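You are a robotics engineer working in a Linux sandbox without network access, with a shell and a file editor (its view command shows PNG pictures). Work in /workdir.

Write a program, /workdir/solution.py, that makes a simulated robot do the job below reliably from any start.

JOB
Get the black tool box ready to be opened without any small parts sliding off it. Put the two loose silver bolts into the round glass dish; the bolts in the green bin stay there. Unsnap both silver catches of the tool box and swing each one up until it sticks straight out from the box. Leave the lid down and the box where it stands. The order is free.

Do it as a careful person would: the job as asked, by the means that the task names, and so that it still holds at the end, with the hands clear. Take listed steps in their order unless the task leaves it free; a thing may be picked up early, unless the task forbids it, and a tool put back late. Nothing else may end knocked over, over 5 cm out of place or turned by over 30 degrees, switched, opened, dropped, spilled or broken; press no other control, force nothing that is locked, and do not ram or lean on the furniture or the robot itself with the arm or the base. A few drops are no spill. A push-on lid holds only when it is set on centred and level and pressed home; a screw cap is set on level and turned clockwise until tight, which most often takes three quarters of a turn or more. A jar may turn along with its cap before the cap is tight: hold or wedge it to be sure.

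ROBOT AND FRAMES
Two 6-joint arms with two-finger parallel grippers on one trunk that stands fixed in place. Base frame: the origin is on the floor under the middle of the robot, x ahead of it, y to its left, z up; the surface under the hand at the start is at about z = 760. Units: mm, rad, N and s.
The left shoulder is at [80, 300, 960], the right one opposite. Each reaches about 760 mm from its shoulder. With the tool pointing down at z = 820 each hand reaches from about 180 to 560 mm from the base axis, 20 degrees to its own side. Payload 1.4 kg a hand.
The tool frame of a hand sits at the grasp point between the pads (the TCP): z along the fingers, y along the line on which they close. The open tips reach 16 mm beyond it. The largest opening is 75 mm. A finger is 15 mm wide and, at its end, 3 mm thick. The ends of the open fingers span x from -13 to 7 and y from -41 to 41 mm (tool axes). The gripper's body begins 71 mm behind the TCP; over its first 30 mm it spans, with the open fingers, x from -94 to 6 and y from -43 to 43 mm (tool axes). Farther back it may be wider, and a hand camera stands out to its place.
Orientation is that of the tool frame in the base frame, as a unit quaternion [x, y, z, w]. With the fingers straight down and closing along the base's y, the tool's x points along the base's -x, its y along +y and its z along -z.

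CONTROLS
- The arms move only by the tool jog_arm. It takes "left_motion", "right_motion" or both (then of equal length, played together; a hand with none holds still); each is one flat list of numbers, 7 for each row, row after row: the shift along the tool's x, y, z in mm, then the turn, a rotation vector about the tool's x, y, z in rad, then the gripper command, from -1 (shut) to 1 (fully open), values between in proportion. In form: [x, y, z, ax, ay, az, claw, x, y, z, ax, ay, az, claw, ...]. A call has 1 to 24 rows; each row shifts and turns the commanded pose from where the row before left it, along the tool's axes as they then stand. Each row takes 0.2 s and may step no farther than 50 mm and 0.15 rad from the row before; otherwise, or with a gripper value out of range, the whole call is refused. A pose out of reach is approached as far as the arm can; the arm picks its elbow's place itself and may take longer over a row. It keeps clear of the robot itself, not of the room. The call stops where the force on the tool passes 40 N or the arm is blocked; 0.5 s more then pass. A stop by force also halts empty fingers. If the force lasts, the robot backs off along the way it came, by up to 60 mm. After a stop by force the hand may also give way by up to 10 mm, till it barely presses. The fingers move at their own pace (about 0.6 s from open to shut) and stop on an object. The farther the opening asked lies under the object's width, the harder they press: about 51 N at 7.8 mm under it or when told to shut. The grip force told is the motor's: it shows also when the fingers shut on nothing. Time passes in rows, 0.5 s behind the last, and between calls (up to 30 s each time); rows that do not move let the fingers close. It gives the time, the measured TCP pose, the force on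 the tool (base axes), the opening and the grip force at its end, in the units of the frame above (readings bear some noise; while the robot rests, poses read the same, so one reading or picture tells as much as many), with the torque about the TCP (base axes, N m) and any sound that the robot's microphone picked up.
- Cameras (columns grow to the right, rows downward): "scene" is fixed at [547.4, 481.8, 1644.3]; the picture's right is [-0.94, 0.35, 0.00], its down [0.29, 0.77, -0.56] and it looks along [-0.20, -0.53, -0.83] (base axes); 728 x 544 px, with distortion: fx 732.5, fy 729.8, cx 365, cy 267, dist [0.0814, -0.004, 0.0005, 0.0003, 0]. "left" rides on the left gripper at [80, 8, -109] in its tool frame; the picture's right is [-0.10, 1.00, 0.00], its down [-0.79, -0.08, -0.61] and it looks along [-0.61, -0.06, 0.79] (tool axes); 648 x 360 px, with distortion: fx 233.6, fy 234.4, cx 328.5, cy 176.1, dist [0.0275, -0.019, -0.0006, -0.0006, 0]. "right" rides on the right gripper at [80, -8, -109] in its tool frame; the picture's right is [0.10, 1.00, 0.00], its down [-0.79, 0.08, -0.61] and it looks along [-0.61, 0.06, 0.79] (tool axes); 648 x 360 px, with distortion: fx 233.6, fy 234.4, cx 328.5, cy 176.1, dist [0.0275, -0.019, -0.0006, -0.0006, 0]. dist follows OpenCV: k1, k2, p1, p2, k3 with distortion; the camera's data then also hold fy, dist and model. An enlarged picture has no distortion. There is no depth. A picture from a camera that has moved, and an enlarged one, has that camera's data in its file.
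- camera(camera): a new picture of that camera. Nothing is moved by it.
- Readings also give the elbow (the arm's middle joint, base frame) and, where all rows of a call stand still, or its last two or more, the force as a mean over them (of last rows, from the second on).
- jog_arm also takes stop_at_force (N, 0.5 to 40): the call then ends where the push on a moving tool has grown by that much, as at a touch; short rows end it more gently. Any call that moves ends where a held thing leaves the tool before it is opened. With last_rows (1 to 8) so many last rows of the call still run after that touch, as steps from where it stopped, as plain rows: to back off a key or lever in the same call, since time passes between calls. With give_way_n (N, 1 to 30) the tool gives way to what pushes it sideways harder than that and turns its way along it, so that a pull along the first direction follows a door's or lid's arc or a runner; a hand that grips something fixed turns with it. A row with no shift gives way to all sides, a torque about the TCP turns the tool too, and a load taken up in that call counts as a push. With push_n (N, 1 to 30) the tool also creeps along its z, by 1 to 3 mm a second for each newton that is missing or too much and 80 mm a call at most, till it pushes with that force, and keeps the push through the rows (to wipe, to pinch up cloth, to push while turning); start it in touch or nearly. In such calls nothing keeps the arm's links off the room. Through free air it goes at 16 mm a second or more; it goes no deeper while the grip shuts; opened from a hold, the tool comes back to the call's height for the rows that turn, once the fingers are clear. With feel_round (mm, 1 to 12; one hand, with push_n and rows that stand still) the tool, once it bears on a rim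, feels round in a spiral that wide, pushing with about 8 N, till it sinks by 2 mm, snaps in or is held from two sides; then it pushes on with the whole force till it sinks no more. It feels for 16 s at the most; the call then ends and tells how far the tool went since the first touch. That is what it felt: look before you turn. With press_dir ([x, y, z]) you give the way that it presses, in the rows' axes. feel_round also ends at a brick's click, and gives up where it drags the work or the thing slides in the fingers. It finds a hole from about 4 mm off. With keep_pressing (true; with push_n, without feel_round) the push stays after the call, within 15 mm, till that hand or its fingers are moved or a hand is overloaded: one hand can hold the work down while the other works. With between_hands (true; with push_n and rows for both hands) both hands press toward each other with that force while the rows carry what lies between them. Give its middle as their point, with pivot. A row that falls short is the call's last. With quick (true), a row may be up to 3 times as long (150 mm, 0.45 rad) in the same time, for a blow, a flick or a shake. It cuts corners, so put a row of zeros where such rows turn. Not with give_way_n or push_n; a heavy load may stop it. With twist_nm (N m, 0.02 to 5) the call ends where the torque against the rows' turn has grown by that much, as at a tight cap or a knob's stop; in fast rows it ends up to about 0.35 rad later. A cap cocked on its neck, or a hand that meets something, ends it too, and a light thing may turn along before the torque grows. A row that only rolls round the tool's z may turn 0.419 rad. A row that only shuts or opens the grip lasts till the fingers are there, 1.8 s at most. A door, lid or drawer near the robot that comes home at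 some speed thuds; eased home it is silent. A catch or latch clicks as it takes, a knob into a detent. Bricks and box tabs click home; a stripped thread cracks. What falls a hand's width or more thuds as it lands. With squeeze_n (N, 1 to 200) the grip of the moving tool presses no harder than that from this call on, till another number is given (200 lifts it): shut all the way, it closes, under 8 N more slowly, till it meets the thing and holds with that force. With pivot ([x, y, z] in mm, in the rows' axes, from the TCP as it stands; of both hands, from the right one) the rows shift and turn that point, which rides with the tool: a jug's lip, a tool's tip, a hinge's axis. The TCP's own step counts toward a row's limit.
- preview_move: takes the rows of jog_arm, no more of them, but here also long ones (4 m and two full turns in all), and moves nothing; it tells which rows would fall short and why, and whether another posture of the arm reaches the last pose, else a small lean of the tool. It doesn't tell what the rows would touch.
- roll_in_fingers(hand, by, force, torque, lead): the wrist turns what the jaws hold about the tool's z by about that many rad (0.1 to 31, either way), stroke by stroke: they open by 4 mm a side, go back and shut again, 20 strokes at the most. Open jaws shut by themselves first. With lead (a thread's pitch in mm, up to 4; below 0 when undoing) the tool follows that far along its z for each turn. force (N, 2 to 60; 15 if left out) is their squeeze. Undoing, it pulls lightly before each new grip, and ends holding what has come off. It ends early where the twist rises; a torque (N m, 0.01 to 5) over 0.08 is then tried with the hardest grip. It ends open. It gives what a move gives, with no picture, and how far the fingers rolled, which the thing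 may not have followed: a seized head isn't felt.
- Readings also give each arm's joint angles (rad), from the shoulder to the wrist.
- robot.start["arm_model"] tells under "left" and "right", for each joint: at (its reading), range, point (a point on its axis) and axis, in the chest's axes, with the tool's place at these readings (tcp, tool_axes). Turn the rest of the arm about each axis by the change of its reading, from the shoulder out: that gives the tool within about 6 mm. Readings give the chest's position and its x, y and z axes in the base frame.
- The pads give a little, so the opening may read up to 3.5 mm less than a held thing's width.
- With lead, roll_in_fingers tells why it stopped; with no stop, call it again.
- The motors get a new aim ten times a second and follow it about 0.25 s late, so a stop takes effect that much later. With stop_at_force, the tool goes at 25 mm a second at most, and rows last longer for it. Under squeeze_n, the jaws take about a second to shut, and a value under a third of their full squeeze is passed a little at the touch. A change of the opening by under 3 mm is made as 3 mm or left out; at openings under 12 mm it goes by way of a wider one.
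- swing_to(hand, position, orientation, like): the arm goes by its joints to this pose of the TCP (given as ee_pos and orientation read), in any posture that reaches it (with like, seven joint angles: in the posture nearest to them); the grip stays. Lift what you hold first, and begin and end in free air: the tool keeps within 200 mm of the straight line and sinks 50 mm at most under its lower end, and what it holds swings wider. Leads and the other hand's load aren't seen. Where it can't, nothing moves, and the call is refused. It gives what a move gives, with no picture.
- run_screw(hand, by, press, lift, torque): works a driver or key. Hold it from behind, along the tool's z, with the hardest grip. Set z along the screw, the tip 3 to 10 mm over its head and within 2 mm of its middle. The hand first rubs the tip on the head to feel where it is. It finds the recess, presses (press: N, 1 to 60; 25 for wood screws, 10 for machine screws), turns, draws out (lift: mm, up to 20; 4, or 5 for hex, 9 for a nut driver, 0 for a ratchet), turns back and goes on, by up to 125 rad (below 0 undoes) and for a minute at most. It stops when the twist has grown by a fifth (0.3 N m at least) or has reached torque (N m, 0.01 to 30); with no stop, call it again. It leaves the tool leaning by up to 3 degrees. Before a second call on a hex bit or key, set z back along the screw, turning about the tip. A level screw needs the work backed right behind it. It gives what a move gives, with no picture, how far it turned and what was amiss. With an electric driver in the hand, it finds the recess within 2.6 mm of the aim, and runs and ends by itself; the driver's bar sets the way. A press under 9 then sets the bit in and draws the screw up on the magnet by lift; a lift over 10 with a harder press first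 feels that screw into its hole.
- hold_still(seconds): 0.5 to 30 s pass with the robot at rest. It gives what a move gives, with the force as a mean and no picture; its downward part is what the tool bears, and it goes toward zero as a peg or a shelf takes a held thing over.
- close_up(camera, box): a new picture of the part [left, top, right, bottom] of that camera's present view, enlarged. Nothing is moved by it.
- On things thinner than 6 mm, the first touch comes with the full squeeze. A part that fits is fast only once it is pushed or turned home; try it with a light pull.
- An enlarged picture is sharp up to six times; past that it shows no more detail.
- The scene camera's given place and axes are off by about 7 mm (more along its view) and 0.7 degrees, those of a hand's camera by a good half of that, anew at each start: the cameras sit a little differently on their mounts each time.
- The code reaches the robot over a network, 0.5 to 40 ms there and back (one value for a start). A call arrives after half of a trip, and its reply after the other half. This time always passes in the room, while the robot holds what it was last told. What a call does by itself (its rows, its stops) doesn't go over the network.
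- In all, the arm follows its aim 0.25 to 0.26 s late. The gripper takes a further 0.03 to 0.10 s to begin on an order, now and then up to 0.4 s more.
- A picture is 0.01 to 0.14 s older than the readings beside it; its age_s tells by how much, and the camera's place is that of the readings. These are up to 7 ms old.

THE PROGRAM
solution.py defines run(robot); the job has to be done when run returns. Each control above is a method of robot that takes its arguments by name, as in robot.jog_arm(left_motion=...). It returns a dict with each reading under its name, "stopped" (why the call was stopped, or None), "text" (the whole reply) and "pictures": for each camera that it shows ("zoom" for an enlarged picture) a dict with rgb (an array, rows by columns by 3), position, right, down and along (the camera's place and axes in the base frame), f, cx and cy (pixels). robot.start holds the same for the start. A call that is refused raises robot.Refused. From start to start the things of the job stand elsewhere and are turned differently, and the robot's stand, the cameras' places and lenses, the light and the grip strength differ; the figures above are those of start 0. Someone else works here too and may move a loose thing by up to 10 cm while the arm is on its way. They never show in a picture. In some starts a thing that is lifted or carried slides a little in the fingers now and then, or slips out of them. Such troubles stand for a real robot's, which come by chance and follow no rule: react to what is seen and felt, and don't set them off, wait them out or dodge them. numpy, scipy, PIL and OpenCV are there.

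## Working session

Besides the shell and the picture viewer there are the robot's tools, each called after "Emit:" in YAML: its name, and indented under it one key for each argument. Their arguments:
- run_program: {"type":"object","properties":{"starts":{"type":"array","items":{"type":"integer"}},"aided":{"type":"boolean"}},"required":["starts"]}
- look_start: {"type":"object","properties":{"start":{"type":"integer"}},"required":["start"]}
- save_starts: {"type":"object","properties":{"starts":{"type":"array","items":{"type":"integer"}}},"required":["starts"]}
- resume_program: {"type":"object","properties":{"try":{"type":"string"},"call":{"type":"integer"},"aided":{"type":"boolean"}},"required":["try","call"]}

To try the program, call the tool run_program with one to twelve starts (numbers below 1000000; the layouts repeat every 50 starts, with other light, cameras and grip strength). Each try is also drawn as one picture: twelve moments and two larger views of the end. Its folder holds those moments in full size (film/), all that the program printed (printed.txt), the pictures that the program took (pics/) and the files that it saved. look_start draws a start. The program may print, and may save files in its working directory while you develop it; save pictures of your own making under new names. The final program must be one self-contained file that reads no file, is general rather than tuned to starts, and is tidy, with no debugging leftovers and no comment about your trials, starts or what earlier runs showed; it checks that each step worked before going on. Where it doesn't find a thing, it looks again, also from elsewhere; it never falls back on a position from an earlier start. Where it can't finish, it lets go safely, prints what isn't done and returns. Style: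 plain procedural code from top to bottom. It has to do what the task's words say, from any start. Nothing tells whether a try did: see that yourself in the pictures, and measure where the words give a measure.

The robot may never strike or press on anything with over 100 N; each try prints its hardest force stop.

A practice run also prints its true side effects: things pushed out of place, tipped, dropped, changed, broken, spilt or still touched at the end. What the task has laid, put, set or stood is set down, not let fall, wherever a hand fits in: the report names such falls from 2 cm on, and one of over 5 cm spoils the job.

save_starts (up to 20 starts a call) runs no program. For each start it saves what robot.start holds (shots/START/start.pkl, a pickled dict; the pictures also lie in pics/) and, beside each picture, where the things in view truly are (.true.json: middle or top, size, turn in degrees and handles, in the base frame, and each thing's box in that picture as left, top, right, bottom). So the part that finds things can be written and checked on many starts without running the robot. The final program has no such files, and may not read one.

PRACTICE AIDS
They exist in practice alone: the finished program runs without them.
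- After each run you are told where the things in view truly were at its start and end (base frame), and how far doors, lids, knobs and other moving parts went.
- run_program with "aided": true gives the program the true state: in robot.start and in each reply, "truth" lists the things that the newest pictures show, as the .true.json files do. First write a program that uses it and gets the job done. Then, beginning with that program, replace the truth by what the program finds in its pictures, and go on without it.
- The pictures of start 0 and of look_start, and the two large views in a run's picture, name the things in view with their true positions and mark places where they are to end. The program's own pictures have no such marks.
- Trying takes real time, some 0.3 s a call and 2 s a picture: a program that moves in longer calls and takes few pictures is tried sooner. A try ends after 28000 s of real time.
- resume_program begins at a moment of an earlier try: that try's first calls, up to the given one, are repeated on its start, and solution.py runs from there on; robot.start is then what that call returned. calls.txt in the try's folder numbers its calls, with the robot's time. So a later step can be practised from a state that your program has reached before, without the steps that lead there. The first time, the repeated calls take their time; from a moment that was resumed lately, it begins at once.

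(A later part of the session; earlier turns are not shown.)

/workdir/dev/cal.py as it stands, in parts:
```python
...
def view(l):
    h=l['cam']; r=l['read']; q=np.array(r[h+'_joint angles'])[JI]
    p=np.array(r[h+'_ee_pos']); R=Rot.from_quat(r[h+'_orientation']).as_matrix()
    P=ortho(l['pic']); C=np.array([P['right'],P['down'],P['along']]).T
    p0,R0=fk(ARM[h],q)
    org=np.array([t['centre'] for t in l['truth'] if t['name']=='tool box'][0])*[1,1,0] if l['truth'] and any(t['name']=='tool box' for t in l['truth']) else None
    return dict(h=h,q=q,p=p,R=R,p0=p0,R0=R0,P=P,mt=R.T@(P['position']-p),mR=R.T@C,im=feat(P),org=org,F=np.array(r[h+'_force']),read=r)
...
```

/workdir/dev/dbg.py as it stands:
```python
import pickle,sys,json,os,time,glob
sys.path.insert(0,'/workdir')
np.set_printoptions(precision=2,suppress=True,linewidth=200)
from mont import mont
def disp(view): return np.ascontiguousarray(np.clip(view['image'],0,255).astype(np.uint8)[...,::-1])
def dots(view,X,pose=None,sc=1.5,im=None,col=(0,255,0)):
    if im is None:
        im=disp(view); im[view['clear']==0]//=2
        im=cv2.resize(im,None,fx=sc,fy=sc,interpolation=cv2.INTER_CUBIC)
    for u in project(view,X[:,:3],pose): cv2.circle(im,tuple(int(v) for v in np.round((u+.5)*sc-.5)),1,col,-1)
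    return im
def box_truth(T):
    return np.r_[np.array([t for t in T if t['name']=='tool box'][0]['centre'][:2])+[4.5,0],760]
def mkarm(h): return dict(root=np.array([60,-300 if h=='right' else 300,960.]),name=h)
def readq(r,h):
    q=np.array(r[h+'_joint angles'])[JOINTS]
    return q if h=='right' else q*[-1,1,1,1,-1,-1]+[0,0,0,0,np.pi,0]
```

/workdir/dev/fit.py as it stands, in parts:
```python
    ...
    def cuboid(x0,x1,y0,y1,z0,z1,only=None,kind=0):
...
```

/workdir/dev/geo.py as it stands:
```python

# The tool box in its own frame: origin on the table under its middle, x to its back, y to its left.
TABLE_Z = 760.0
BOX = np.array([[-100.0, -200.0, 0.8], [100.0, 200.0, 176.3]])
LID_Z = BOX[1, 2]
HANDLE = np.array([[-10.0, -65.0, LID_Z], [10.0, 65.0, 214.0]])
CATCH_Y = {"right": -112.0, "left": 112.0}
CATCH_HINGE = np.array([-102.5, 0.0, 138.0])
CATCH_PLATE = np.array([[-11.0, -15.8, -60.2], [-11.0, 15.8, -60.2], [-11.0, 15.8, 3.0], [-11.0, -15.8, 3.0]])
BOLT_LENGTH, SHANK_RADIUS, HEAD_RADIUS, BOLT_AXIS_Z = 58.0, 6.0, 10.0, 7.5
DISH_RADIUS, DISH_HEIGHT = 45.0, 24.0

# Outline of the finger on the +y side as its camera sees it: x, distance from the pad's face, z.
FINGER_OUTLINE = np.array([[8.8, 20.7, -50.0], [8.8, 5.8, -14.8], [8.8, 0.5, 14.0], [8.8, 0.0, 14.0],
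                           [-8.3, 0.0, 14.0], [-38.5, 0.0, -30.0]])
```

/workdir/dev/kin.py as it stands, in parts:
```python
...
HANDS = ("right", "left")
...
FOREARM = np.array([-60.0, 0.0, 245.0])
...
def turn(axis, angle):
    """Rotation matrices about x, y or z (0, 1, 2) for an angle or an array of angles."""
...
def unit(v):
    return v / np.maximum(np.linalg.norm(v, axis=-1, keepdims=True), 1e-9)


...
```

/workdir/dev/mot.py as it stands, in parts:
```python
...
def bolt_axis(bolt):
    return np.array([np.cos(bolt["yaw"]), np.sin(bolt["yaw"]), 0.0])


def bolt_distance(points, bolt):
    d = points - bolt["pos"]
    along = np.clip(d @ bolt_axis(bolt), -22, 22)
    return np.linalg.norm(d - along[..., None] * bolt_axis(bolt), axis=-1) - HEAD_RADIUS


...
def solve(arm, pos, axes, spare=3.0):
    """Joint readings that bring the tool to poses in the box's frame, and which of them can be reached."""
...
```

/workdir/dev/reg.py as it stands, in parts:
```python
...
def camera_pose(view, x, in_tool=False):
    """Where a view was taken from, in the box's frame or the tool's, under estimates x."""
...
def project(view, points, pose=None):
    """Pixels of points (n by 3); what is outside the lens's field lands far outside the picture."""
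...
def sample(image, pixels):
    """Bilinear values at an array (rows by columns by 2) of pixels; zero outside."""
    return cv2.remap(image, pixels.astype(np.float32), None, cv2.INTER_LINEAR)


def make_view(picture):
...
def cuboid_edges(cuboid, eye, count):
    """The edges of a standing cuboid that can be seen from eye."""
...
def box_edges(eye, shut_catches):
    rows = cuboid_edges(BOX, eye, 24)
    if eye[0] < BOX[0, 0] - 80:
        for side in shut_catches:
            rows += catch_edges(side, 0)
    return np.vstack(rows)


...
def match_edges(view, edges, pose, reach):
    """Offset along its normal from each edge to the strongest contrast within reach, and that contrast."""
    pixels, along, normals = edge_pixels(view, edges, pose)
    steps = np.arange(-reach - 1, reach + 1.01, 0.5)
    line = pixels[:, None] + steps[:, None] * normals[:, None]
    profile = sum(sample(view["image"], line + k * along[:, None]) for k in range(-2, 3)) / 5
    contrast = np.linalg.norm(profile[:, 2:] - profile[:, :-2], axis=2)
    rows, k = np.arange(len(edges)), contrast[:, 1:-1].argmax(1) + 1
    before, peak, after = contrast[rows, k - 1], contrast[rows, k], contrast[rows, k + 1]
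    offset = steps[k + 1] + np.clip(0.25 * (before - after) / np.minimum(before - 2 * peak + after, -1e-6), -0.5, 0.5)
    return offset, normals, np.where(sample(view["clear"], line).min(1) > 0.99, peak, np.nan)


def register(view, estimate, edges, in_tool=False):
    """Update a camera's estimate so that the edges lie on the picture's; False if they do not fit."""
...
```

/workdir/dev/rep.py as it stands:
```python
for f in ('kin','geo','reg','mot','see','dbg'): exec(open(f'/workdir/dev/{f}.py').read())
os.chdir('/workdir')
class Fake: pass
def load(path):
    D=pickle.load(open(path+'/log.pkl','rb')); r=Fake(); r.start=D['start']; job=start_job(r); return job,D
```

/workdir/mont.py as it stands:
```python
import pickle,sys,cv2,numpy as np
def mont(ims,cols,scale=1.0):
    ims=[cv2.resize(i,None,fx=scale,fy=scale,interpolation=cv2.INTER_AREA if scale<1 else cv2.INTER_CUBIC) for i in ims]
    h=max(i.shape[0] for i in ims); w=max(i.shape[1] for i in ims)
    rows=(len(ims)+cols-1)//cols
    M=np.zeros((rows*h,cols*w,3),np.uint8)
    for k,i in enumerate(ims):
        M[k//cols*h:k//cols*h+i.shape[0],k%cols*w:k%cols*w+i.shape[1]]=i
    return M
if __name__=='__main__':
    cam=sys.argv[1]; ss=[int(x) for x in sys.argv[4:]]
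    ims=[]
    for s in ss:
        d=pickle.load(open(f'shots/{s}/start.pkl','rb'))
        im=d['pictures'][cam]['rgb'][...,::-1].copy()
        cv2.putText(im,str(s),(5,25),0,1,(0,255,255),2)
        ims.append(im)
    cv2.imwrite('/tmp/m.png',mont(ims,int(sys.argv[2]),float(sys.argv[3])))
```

View /tmp/m.png

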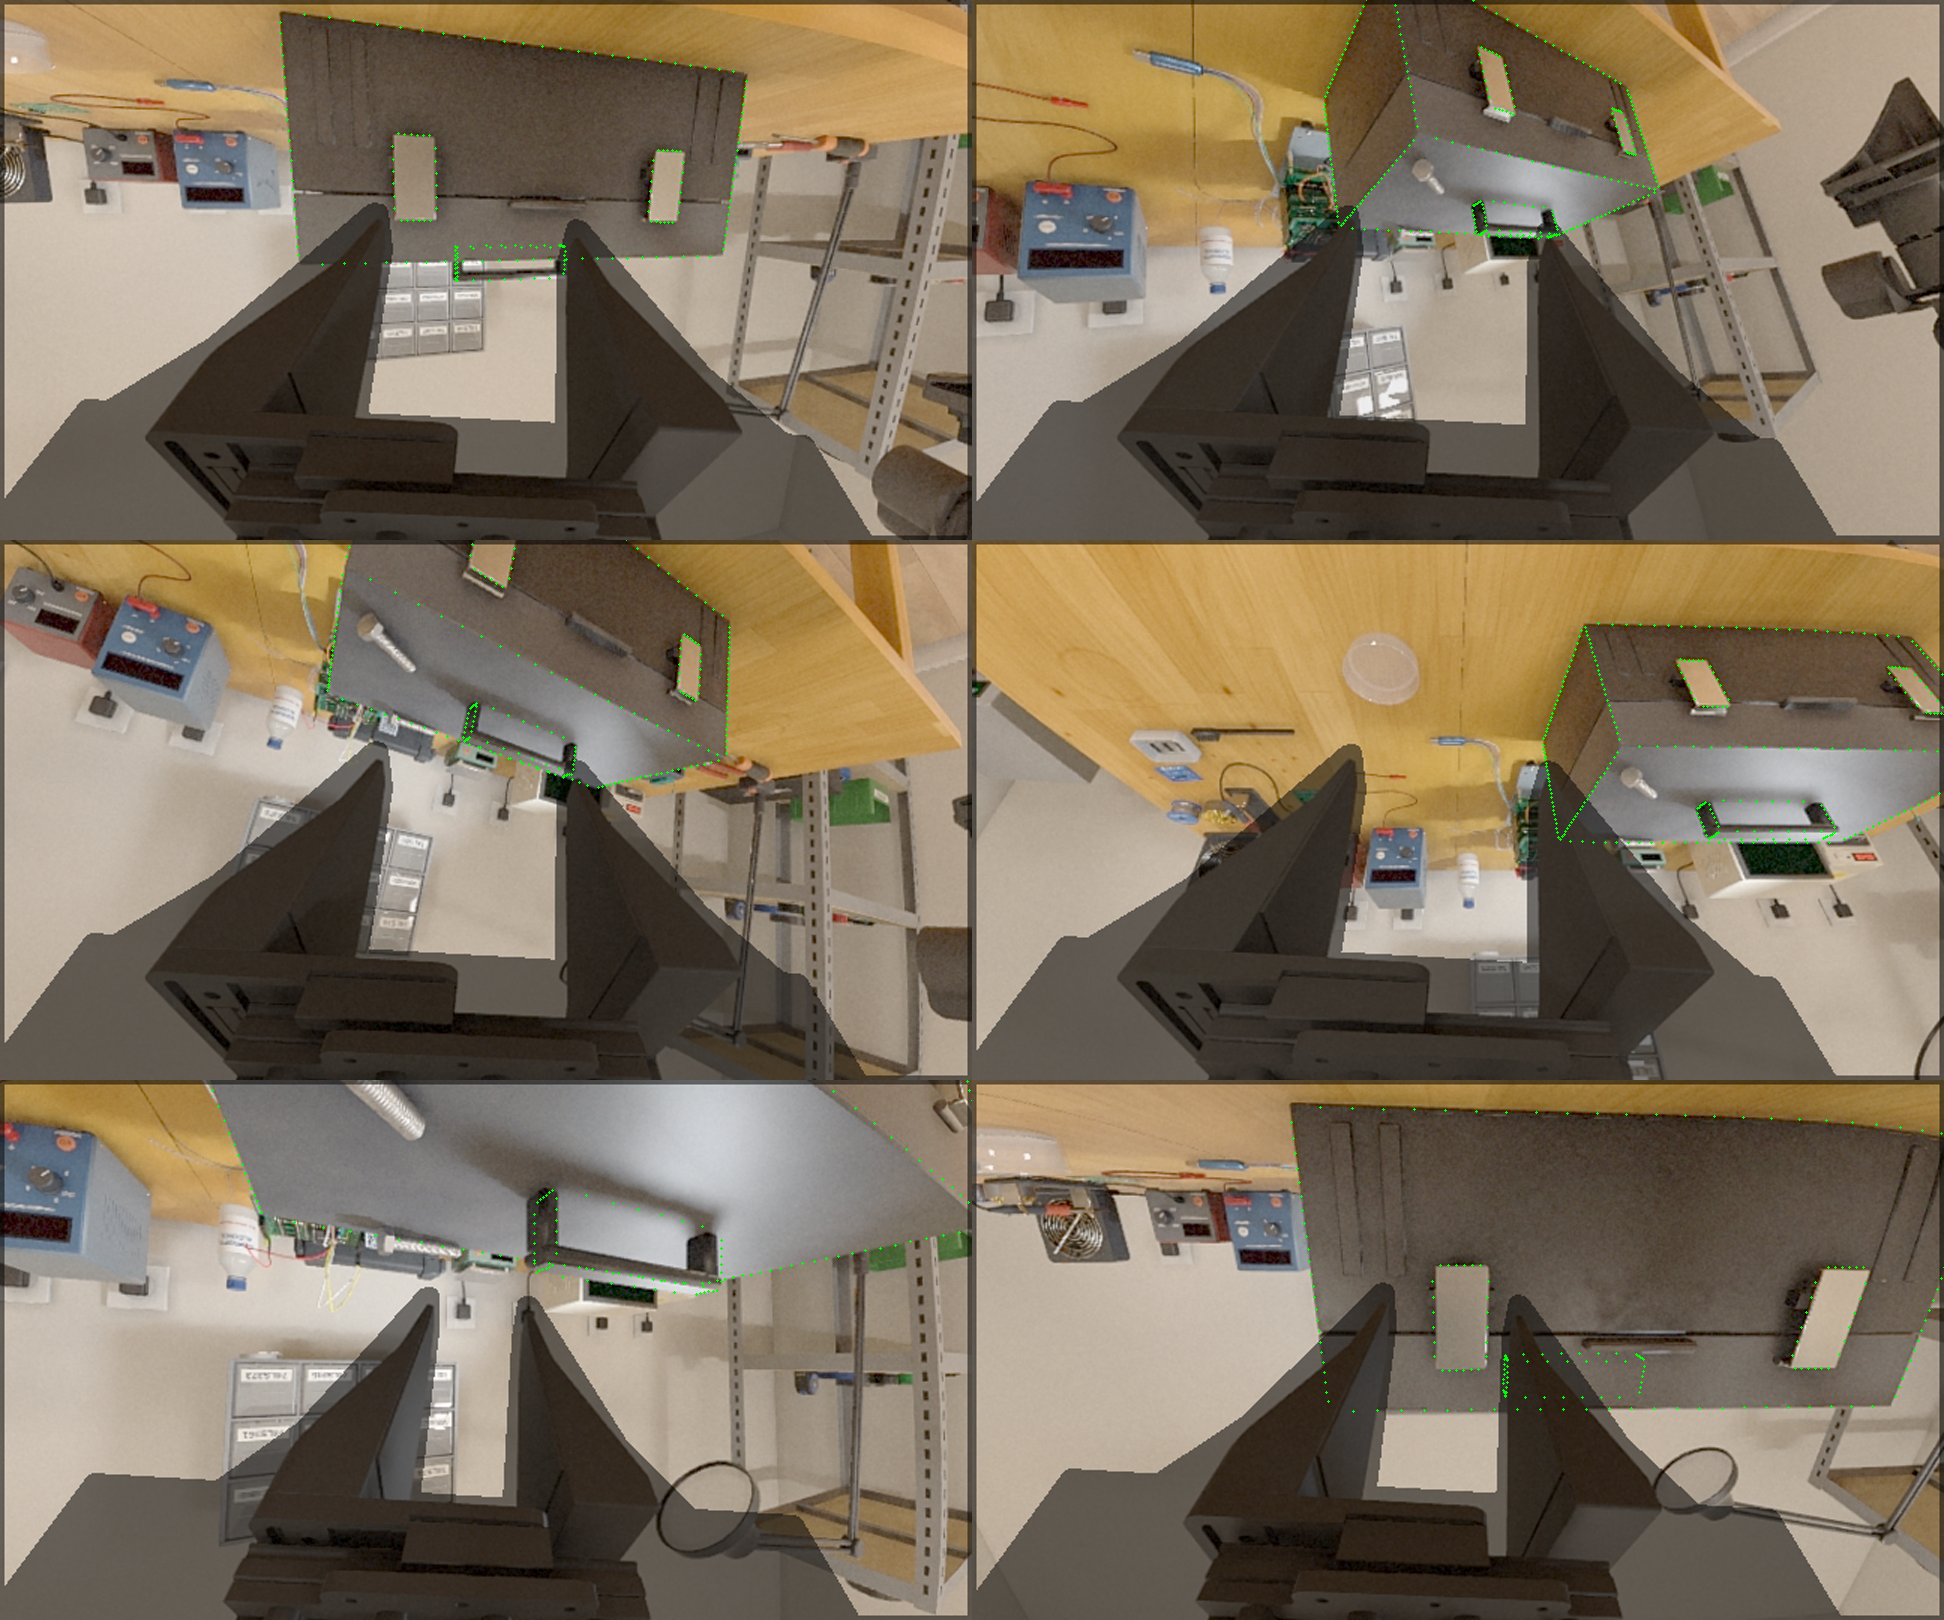

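```bash
cd /workdir; cat > /tmp/ba.py <<'EOF'
exec(open('/workdir/dev/rep.py').read())
from scipy.sparse import lil_matrix
A=[v for v in pickle.load(open('/tmp/all.pkl','rb')) if v['ok']]
G={}
for v in A: G.setdefault((v['path'],v['h']),[]).append(v)
names='xf xk y0 y1 zb zt cx cw cz0 cz1 cy bias f2 f3 f4 f5 gx gy gz fscale'.split(); NG=len(names)
def shift_basis(E,n_box):
    B=np.zeros((len(E),3,NG)); X=E[:,:3]; isb=np.arange(len(E))<n_box
    for k,(ax,val) in enumerate([(0,BOX[0,0]),(0,BOX[1,0]),(1,BOX[0,1]),(1,BOX[1,1]),(2,BOX[0,2]),(2,BOX[1,2])]): B[isb&(abs(X[:,ax]-val)<1e-6),ax,k]=1
    c=~isb; B[c,0,6]=1; dy=abs(X[:,1])-112
    B[c,1,7]=(np.sign(X[:,1])*np.sign(dy)*(abs(abs(dy)-CATCH_PLATE[1,1])<1e-6))[c]
    B[c&(abs(X[:,2]-138-CATCH_PLATE[0,2])<1e-6),2,8]=1; B[c&(abs(X[:,2]-138-CATCH_PLATE[2,2])<1e-6),2,9]=1; B[c,1,10]=np.sign(X[c,1])
    return B
def torques(q):
    p=np.cumsum(q[1:4]); e=264*np.sin(p[0]); f=(turn(1,p[1])@FOREARM)[0]; w=74*np.sin(p[2]); hz=turn(1,p[2])@turn(0,q[4]-np.pi/2)@[0,0,80.]
    t4=.4*w+.9*(w+hz[0]); t3=t4+1.3*f+1.0*f/2; t2=t3+2.3*e+1.2*e/2; t5=.9*np.cross(hz,[0,0,-1])@(turn(1,p[2])[:,0])
    return np.array([t2,t3,t4,t5])*9.81e-3
blocks=[]
for (path,h),V in G.items():
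    job,D=load(path); arm=job[h]; org=box_truth(D['start']['truth'])
    fx,fcov=arm['x'][10:].copy(),arm['cov'][10:,10:].copy()
    rows=[]
    for v in V:
        v['image']=v['image'].astype(np.float32)
        E=box_edges(v['pose'][0],HANDS); nb=len(np.vstack(cuboid_edges(BOX,v['pose'][0],24)))
        off,n,c=match_edges(v,E,v['pose'],3); ok=np.nan_to_num(c)>10
        u=project(v,E[:,:3]); lum=v['image'].sum(2); sg=np.sign(sample(lum,(u+(off[:,None]+1.5)*n)[None])-sample(lum,(u+(off[:,None]-1.5)*n)[None]))[0]
        rows.append(dict(v=v,X=E[ok,:3],B=shift_basis(E,nb)[ok],t=(u+off[:,None]*n)[ok],n=n[ok],sg=sg[ok],tau=torques(v['q'])))
        del v['image']
    blocks.append(dict(rows=rows,org=org,fx=fx,W=np.linalg.cholesky(np.linalg.inv(fcov)).T,x0=V[-1]['x'],h=h))
def res_block(b,g,p,pv):
    r=[]
    for k,row in enumerate(b['rows']):
        x=np.r_[b['org'],0,p]; x[5:9]+=np.radians(g[12:16])*row['tau']; x[4:10]+=pv[k]
        v=dict(row['v']); v['focal']=v['focal']*(1+g[19]/100)
        r.append(((project(v,row['X']+row['B']@g,camera_pose(v,x))-row['t'])*row['n']).sum(1)+g[11]*row['sg'])
    return np.concatenate(r),np.r_[b['W']@(p[6:]-b['fx']-np.r_[g[16:19],0,0,0])*1.5,p[:6]/.05,pv.ravel()/SV]
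def fit(free,sv):
    global SV; SV=np.radians(sv)
    g=np.zeros(NG); P=[np.r_[b['x0'][4:],np.zeros(6*len(b['rows']))] for b in blocks]
    for it in range(7):
        Hg=np.diag([1e-3 if n in free else 1e9 for n in names]); bg=-Hg@g; st=[]; R=[]
        for b,p in zip(blocks,P):
            f=lambda g,p:np.concatenate(res_block(b,g,p[:12],p[12:].reshape(-1,6)))
            r=f(g,p); m=len(r)-len(p); w=np.ones(len(r)); w[:m]=1/(1+(r[:m]/(3 if it<2 else .5))**2)
            Jg=np.array([(f(g+1e-4*e,p)-r)/1e-4 for e in np.eye(NG)]).T; Jp=np.array([(f(g,p+1e-6*e)-r)/1e-6 for e in np.eye(len(p))]).T
            Hi=np.linalg.inv(Jp.T@(w[:,None]*Jp)); C=Jg.T@(w[:,None]*Jp); bp=-Jp.T@(w*r)
            Hg=Hg+Jg.T@(w[:,None]*Jg)-C@Hi@C.T; bg=bg-Jg.T@(w*r)-C@Hi@bp; st.append((Hi,C,bp)); R.append(r[:m])
        dg=np.linalg.solve(Hg,bg); g=g+dg; P=[p+Hi@(bp-C.T@dg) for p,(Hi,C,bp) in zip(P,st)]
    print('med',np.median(abs(np.concatenate(R))).round(3),{n:round(float(a),2) for n,a in zip(names,g) if n in free})
    Pm=np.array([p[:12] for p in P]); print(' dq',np.degrees(Pm[:,:6]).mean(0),np.degrees(Pm[:,:6]).std(0),'mt',Pm[:,6:9].mean(0),'mr',np.degrees(Pm[:,9:]).mean(0),np.degrees(Pm[:,9:]).std(0),'pv',np.degrees(np.concatenate([p[12:] for p in P]).reshape(-1,6).std(0)),flush=True)
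    return g,P
fit(names[:12],.001); fit(names[:19],.001); g,P=fit(names[:19],.15); fit(names,.15)
pickle.dump((g,P,list(G)),open('/tmp/ba.pkl','wb'))
EOF
time OMP_NUM_THREADS=1 python /tmp/ba.py
```

```text
med 0.605 {'xf': 2.88, 'xk': 1.06, 'y0': 0.46, 'y1': 1.31, 'zb': -4.34, 'zt': -3.12, 'cx': 3.26, 'cw': -0.48, 'cz0': -2.96, 'cz1': -4.08, 'cy': 0.39, 'bias': -0.36}
 dq [-0.07  0.62 -0.03  0.1  -0.29  0.71] [0.96 0.87 1.06 2.03 1.76 2.54] mt [0.26 0.23 0.46] mr [-0.15  0.21  0.13] [0.22 0.22 0.15] pv [0. 0. 0. 0. 0. 0.]
med 0.53 {'xf': -1.23, 'xk': -3.36, 'y0': 0.25, 'y1': 0.69, 'zb': 5.45, 'zt': 5.79, 'cx': -0.75, 'cw': -0.51, 'cz0': 6.42, 'cz1': 5.02, 'cy': 0.42, 'bias': -0.32, 'f2': 0.06, 'f3': 0.09, 'f4': 0.33, 'f5': 0.86, 'gx': 0.02, 'gy': 6.04, 'gz': 1.02}
 dq [-0.03 -1.05  0.07  0.63 -0.28  0.69] [0.95 0.84 1.   2.01 1.74 2.55] mt [0.42 5.77 1.91] mr [-0.31  0.14  0.1 ] [0.23 0.22 0.14] pv [0. 0. 0. 0. 0. 0.]
med 0.236 {'xf': 3.22, 'xk': 2.26, 'y0': 0.02, 'y1': 0.68, 'zb': 1.79, 'zt': 2.26, 'cx': 3.52, 'cw': -0.52, 'cz0': 2.8, 'cz1': 1.3, 'cy': 0.25, 'bias': -0.34, 'f2': 0.04, 'f3': -0.01, 'f4': 0.49, 'f5': 0.37, 'gx': 0.21, 'gy': 2.05, 'gz': 2.16}
 dq [-0.19 -0.53  0.02  0.33 -0.51  0.62] [0.91 1.27 1.37 1.83 1.71 2.5 ] mt [0.84 1.99 3.11] mr [-0.2   0.04  0.03] [0.17 0.11 0.08] pv [0.15 0.1  0.07 0.06 0.08 0.11]
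med 0.237 {'xf': 3.15, 'xk': 2.06, 'y0': 0.11, 'y1': 0.58, 'zb': 1.75, 'zt': 2.16, 'cx': 3.43, 'cw': -0.52, 'cz0': 2.74, 'cz1': 1.22, 'cy': 0.2, 'bias': -0.34, 'f2': 0.05, 'f3': -0.01, 'f4': 0.47, 'f5': 0.38, 'gx': 0.21, 'gy': 1.99, 'gz': 1.93, 'fscale': 0.12}
 dq [-0.19 -0.54  0.02  0.36 -0.51  0.62] [0.9  1.27 1.37 1.83 1.71 2.5 ] mt [0.84 1.92 2.87] mr [-0.19  0.04  0.03] [0.17 0.11 0.08] pv [0.15 0.1  0.07 0.06 0.08 0.11]
real	0m56.715s
user	0m55.246s
sys	0m1.431s
```

```bash
cd /workdir; python - <<'EOF'
s=open('dev/reg.py').read()
s=s.replace('''    return offset, normals, np.where''','''    # The square root that lifts the dark tones also shifts an edge toward its dark side.
    offset += 0.35 * np.sign((profile[rows, k + 2] - profile[rows, k]).sum(1))
    return offset, normals, np.where''')
open('dev/reg.py','w').write(s)
s=open('dev/geo.py').read()
s=s.replace('''CATCH_PLATE = np.array([[-11.0, -15.8, -60.2], [-11.0, 15.8, -60.2], [-11.0, 15.8, 3.0], [-11.0, -15.8, 3.0]])''','''CATCH_PLATE = np.array([[-10.7, -15.3, -59.7], [-10.7, 15.3, -59.7], [-10.7, 15.3, 2.0], [-10.7, -15.3, 2.0]])''')
open('dev/geo.py','w').write(s)
EOF
python /tmp/t2.py | tail -7
cat > /tmp/t5.py <<'EOF'
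exec(open('/workdir/dev/rep.py').read())
ims=[]
for path in sorted(glob.glob('runs/01[34]_*')):
    job,D=load(path); l=D['log'][-1]; v=make_view(l['pic']); est=job['scene']
    ok=register(v,est,box_edges(camera_pose(v,est['x'])[0],HANDS)); v['pose']=camera_pose(v,est['x'])
    gx,gy=np.meshgrid(np.arange(-120,121.),np.arange(-220,221.)); X=np.stack([gx,gy,0*gx+LID_Z+7.5],-1)
    im=sample(v['image'],project(v,X.reshape(-1,3)).reshape(*gx.shape,2)); im=np.ascontiguousarray(im.astype(np.uint8)[...,::-1])
    T=[t for t in l['truth']]; org=box_truth(T)
    for t in T:
        if t['name']=='bolt':
            c=np.array(t['centre'])-org; a=np.radians(t['yaw']); d=np.array([np.cos(a),np.sin(a)])
            for k,col in((-29,(0,0,255)),(0,(0,255,0)),(29,(255,0,0))): cv2.circle(im,tuple(np.round(c[:2]+k*d+[120,220]).astype(int).tolist()),1,col,-1)
    cv2.putText(im,path[14:],(5,15),0,.5,(0,0,255)); ims.append(im); print(path,ok,v['fit'][:2],l['pic']['rgb'].shape,[ (t['size']) for t in T if t['name']=='bolt'])
cv2.imwrite('/tmp/m.png',mont(ims,7,1.15))
EOF
python /tmp/t5.py
```

```text
[  0.68   0.17  -0.19   0.     0.01  -0.    98.45 100.     1.95] [  0.02  -0.14   0.36   0.     0.01   0.02  97.08 100.     1.27] [2.94 2.4  4.84 0.03 0.05 0.06 2.89 0.   1.42] 87.0
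[[  7.85  21.81 -50.  ]
 [  7.85   6.5  -13.14]
 [  7.85   1.65  14.  ]
 [  7.85   0.    14.  ]
 [ -9.55   0.    14.  ]
 [-38.88   0.   -30.  ]] 0.22636217198686354 [0.   0.33 0.  ]
runs/013_start0 True (np.int64(71), np.int64(80)) (543, 728, 3) [[58.0, 20.0, 17.0], [58.0, 20.0, 17.0]]Traceback (most recent call last):
  File "/tmp/t5.py", line 8, in <module>
    T=[t for t in l['truth']]; org=box_truth(T)
                                   ~~~~~~~~~^^^
  File "<string>", line 13, in box_truth
IndexError: list index out of range
```

View /tmp/m.png

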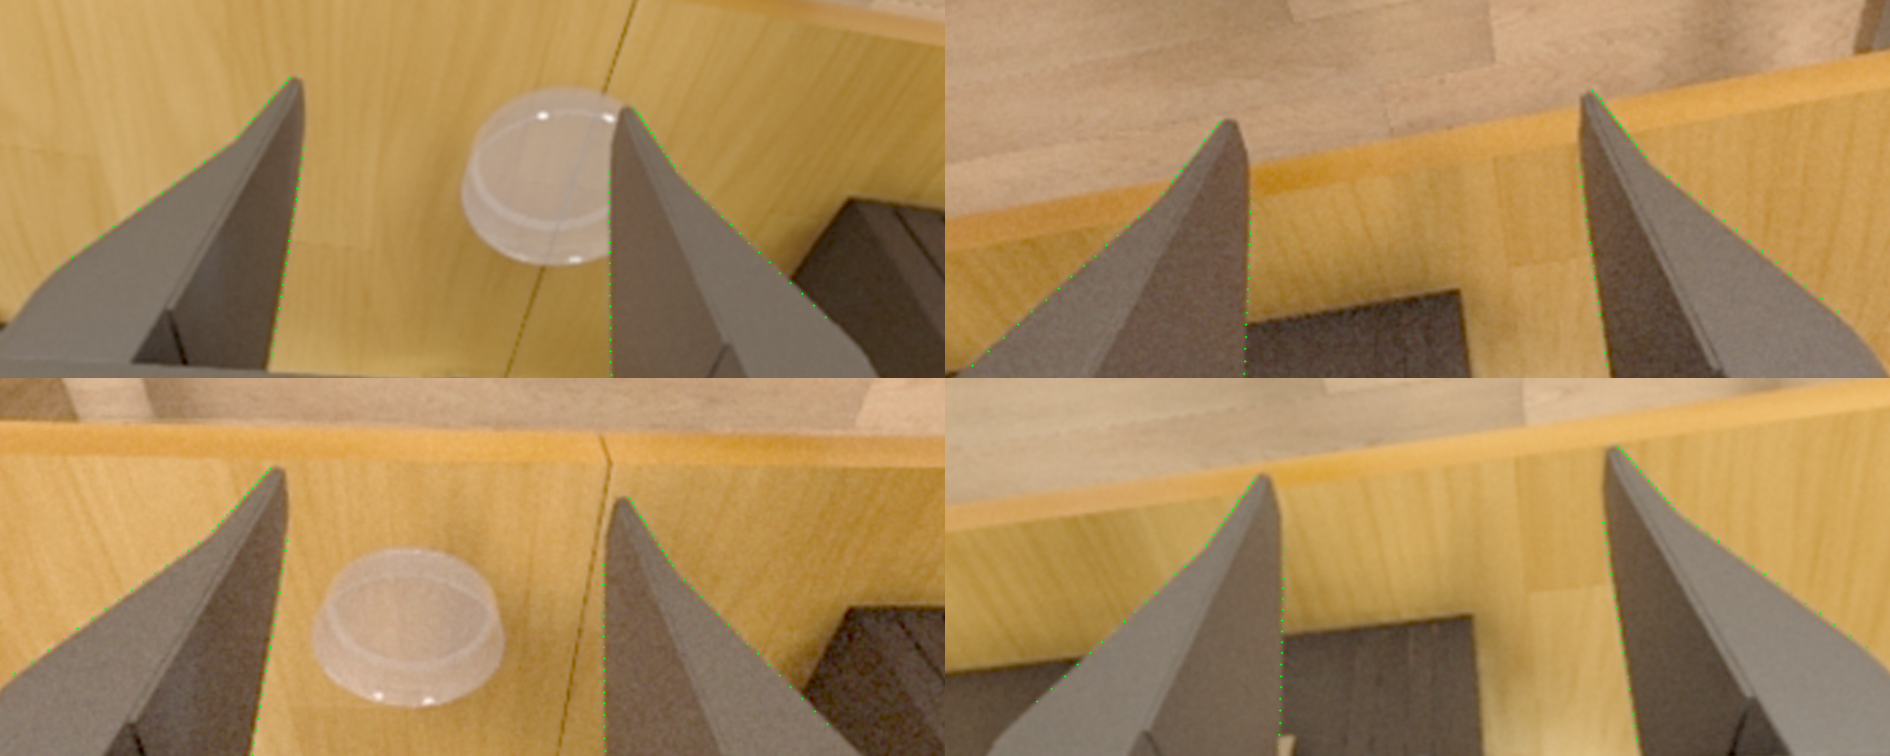

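```bash
cd /workdir; python - <<'EOF'
s=open('dev/geo.py').read()
i=s.index('FINGER_OUTLINE =')
s=s[:i]+'''FINGER_OUTLINE = np.array([[7.5, 21.8, -50.0], [7.5, 6.5, -13.1], [7.5, 1.7, 14.0], [7.5, 0.0, 14.0],
                           [-9.8, 0.0, 14.0], [-39.2, 0.0, -30.0]])

'''
open('dev/geo.py','w').write(s)
EOF
sed -i "s/org=box_truth(T)/org=box_truth(D['start']['truth'])/; s/; print(path,ok.*$//" /tmp/t5.py; python /tmp/t5.py
```

```text
(no output)
```

View /tmp/m.png

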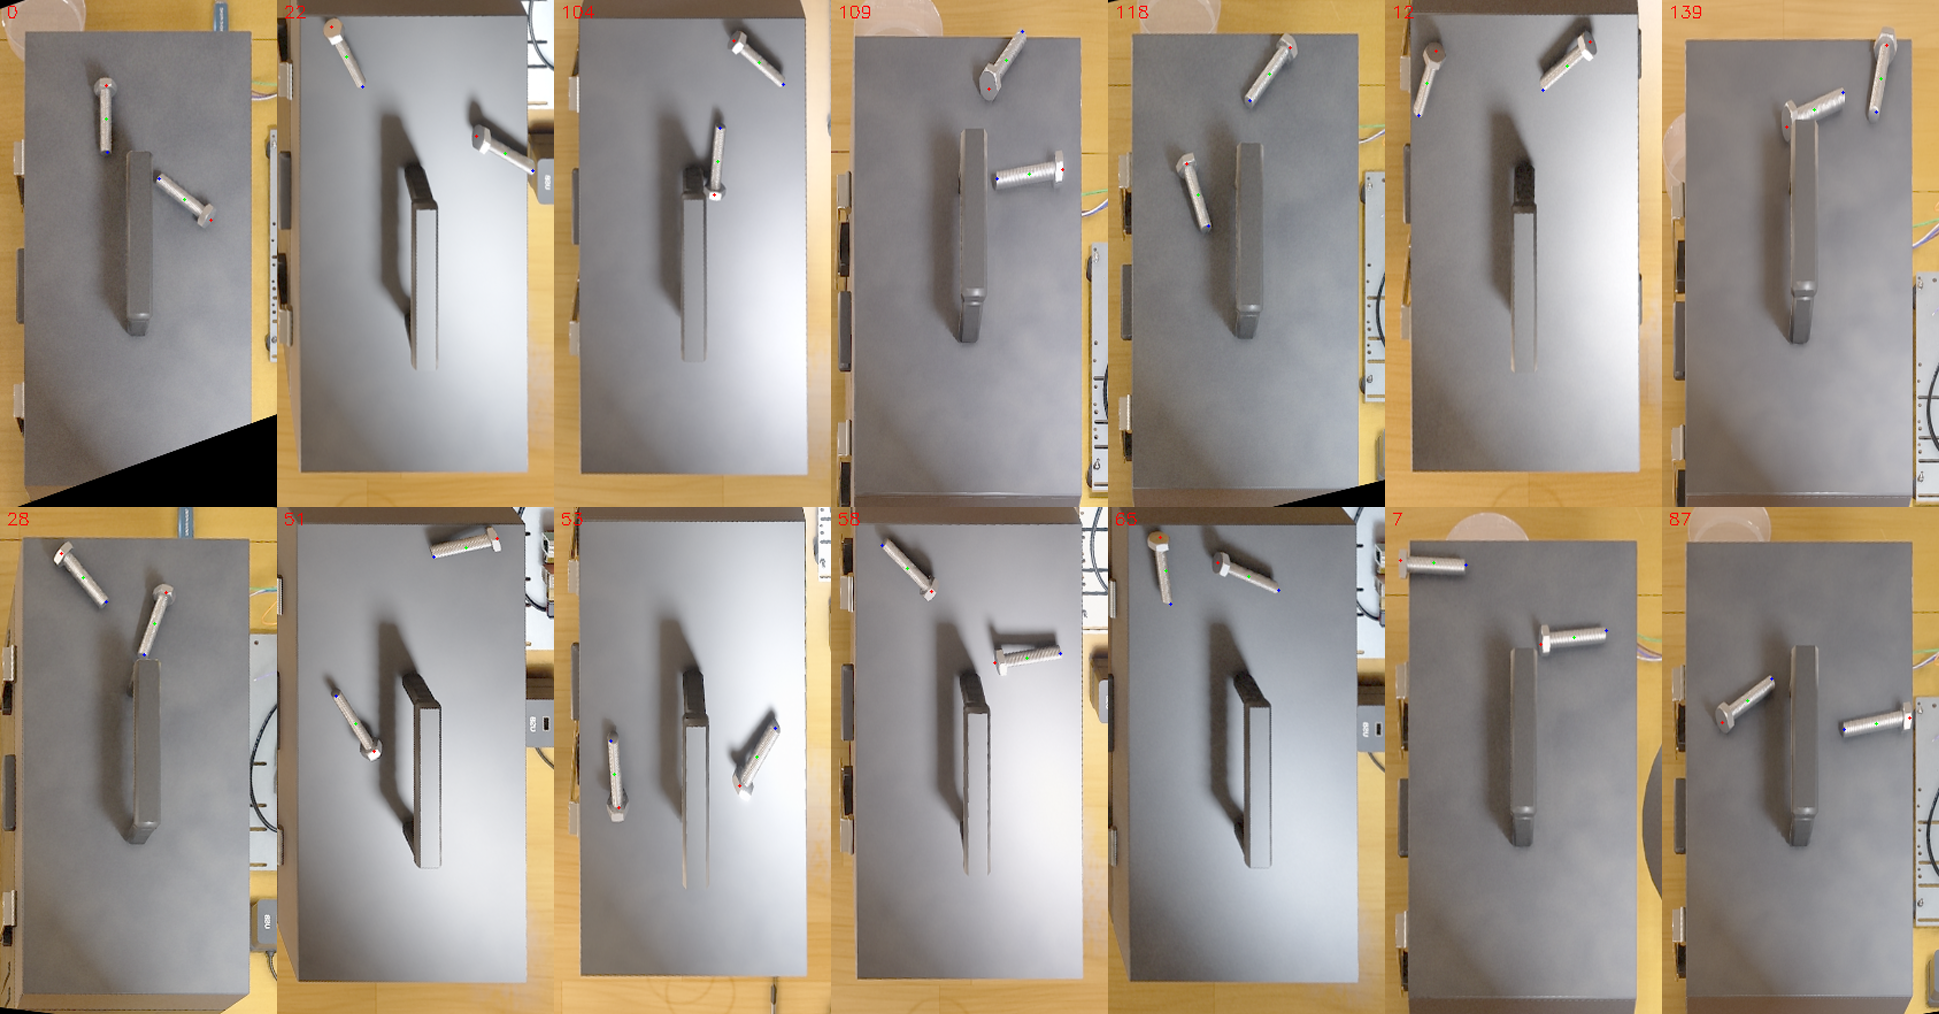

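```bash
cd /workdir; cat > dev/find.py <<'EOF'

# ---------------------------------------------------------------- finding bolts and the dish
def floor_plan(area, height):
    """A grid of points 1 mm apart (rows along y, columns along x) over area = (x0, y0, x1, y1)."""
    x, y = np.meshgrid(np.arange(area[0], area[2] + 1.0), np.arange(area[1], area[3] + 1.0))
    return np.stack([x, y, np.full_like(x, height)], axis=-1)


def passes_through(eye, points, cuboid):
    """Which sight lines from eye to the points pass through the cuboid."""
    ray = points - eye
    ray = np.where(np.abs(ray) < 1e-6, 1e-6, ray)
    a, b = (cuboid[0] - eye) / ray, (cuboid[1] - eye) / ray
    return np.maximum(np.minimum(a, b).max(-1), 0) < np.minimum(np.maximum(a, b).min(-1), 1)


def plan_view(view, grid):
    """A view redrawn as from straight above on the grid, and where it is not blocked."""
    eye = view["pose"][0]
    pixels = project(view, grid.reshape(-1, 3)).reshape(*grid.shape[:2], 2)
    seen = sample(view["clear"], pixels) > 0.99
    seen &= ~passes_through(eye, grid, BOX + [[-3, -3, 0], [3, 3, 0]]) & ~passes_through(eye, grid, HANDLE + [[-2], [2]])
    return sample(view["image"], pixels), seen


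def ground_behind(view, grid, height):
    """Where the sight lines through the grid's points meet the level surface at height."""
    eye = view["pose"][0]
    return eye + (grid - eye) * (eye[2] - height) / (eye[2] - grid[..., 2:])


def fine_contrast(image, seen):
    """Evidence of a bolt from -1 to 1: threads and edges are busy where the surface under them is smooth."""
    grey = image.mean(2)
    busy = np.abs(cv2.GaussianBlur(grey, (0, 0), 0.8) - cv2.GaussianBlur(grey, (0, 0), 1.6))
    busy = cv2.GaussianBlur(np.minimum(busy, 5), (0, 0), 1.2)
    level = max(0.9, 3 * np.percentile(busy[seen], 40)) if seen.any() else 1
    return np.clip(1.5 * np.log(busy / level + 1e-3), -1, 1) * seen


def bolt_outline(yaw, sight, grow):
    """The patch that a bolt covers in a plan view, around its middle; its head is at the back of yaw."""
    patch = np.zeros((121, 121), np.uint8)
    ring = np.linspace(0, 2 * np.pi, 12, endpoint=False)
    for ends, radius in (((-29, 29), SHANK_RADIUS), ((-29, -22), HEAD_RADIUS - 0.7)):
        body = np.array([(x, radius * np.cos(a), radius * np.sin(a)) for x in ends for a in ring]) @ turn(2, yaw).T
        flat = body[:, :2] - body[:, 2:] * sight[:2] / max(sight[2], 0.25)
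        cv2.fillConvexPoly(patch, cv2.convexHull(np.round((flat + 60) * 16).astype(np.int32)), 1, shift=4)
    return cv2.dilate(patch, cv2.getStructuringElement(cv2.MORPH_ELLIPSE, (2 * grow + 1,) * 2)).astype(np.float32)


def match_bolts(grid, maps, limit):
    """Up to limit places where a bolt's outline best covers the evidence of (evidence, eye) maps."""
    yaws, found = np.radians(np.arange(0, 360, 5)), []

    def score(yaw, spot, window):
        total = 0
        for evidence, eye in maps:
            outline = bolt_outline(yaw, unit(eye - spot), 1)
            total = total + cv2.filter2D(evidence[window], -1, outline / outline.sum(), borderType=cv2.BORDER_CONSTANT)
        return total

    while len(found) < limit:
        rough = np.max([score(yaw, grid.mean((0, 1)), np.s_[:, :]) for yaw in yaws[::3]], axis=0)
        row, column = np.unravel_index(rough.argmax(), rough.shape)
        window = np.s_[max(row - 60, 0):row + 61, max(column - 60, 0):column + 61]
        fine = np.array([score(yaw, grid[row, column], window) for yaw in yaws])
        k, i, j = np.unravel_index(fine.argmax(), fine.shape)
        bolt = {"pos": grid[window][i, j], "yaw": yaws[k], "score": fine.max(), "flip": fine.max() - fine[(k + 36) % 72].max()}
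        found.append(bolt)
        maps = [(np.where(bolt_distance(grid, bolt) < 4, np.minimum(evidence, 0), evidence), eye) for evidence, eye in maps]
    return found


def lid_evidence(view, grid):
    image, seen = plan_view(view, grid)
    seen &= np.all(np.abs(ground_behind(view, grid, LID_Z)[..., :2]) < BOX[1, :2] - 3, axis=-1)
    return fine_contrast(image, cv2.erode(np.uint8(seen), np.ones((3, 3))) > 0).astype(np.float32), view["pose"][0]


LID_GRID = floor_plan((-115, -215, 115, 215), LID_Z + BOLT_AXIS_Z)

EOF
sed -i 's/58.0, 6.0, 10.0, 7.5/58.0, 5.0, 10.0, 7.5/' dev/geo.py
sed -i "s/'see','dbg'/'see','find','dbg'/" dev/rep.py
cat >> dev/dbg.py <<'EOF'
def true_bolts(T,org):
    return [dict(pos=np.array(t['centre'])-org,yaw=np.radians(t['yaw'])) for t in T if t['name']=='bolt']
def bolt_err(b,TB):
    t=min(TB,key=lambda t:np.linalg.norm(t['pos']-b['pos'])); d=b['pos']-t['pos']; a=bolt_axis(t)
    return '%.2f f%.2f (%.0f,%.0f,%.0f)'%(b['score'],b.get('flip',0),d@a,np.cross(a,d)[2],(np.degrees(b['yaw']-t['yaw'])+180)%360-180)
EOF
cat > /tmp/t6.py <<'EOF'
exec(open('/workdir/dev/rep.py').read())
ims=[]
for path in sorted(glob.glob('runs/01[34]_*')):
    job,D=load(path); l=D['log'][-1]; v=make_view(l['pic']); est=job['scene']
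    ok=register(v,est,box_edges(camera_pose(v,est['x'])[0],HANDS)); v['pose']=camera_pose(v,est['x'])
    t=time.time(); m=lid_evidence(v,LID_GRID); B=match_bolts(LID_GRID,[m],3); TB=true_bolts(l['truth'],box_truth(D['start']['truth']))
    print(path[5:],[bolt_err(b,TB) for b in B],'%.1f'%(time.time()-t))
    ims.append(cv2.cvtColor((m[0]*127+128).astype(np.uint8),cv2.COLOR_GRAY2BGR)[:300])
cv2.imwrite('/tmp/m.png',mont(ims,7,1))
EOF
python /tmp/t6.py
```

```text
013_start0 ['0.99 f0.03 (-2,1,-4)', '0.90 f0.08 (5,1,1)', '0.13 f0.05 (-23,-93,66)'] 0.9
013_start22 ['0.94 f0.02 (-15,-7,14)', '0.81 f0.09 (-1,-0,3)', '0.48 f0.08 (-67,67,99)'] 0.8
014_start104 ['0.99 f0.04 (-2,-1,175)', '0.99 f0.04 (-2,-1,3)', '0.36 f0.09 (14,-12,-160)'] 0.8
014_start109 ['1.00 f0.12 (1,0,-3)', '0.71 f0.07 (-0,-0,9)', '0.18 f0.05 (67,-105,102)'] 0.8
014_start118 ['0.99 f0.00 (-2,3,4)', '0.97 f0.02 (2,3,3)', '0.15 f0.06 (101,-11,-146)'] 0.9
014_start12 ['1.00 f0.03 (-3,2,0)', '0.90 f0.08 (-1,-0,0)', '0.47 f0.08 (-13,24,-5)'] 0.9
014_start139 ['0.89 f0.04 (-4,1,-174)', '0.77 f0.10 (-1,-2,11)', '0.18 f0.04 (-96,138,-49)'] 0.9
014_start28 ['1.00 f0.03 (-1,2,1)', '1.00 f0.07 (-2,2,3)', '0.16 f0.07 (157,-43,-174)'] 0.9
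014_start51 ['1.00 f0.09 (1,0,4)', '0.97 f0.03 (0,1,6)', '0.61 f0.06 (-60,3,39)'] 0.9
014_start53 ['1.00 f0.00 (3,-3,173)', '1.00 f0.04 (0,-0,1)', '0.36 f0.02 (15,-15,8)'] 0.9
014_start58 ['1.00 f0.03 (-0,-2,-3)', '0.98 f0.04 (4,3,2)', '0.74 f0.12 (-5,-23,2)'] 0.8
014_start65 ['0.99 f0.02 (-3,0,1)', '0.95 f0.10 (-2,4,-6)', '0.66 f0.09 (54,176,61)'] 0.8
014_start7 ['0.99 f0.04 (0,0,6)', '0.71 f0.01 (2,4,-3)', '0.21 f0.08 (-79,134,-79)'] 0.9
014_start87 ['0.98 f0.09 (5,2,-1)', '0.98 f0.07 (-0,-0,6)', '0.16 f0.06 (80,-61,104)'] 0.9
```

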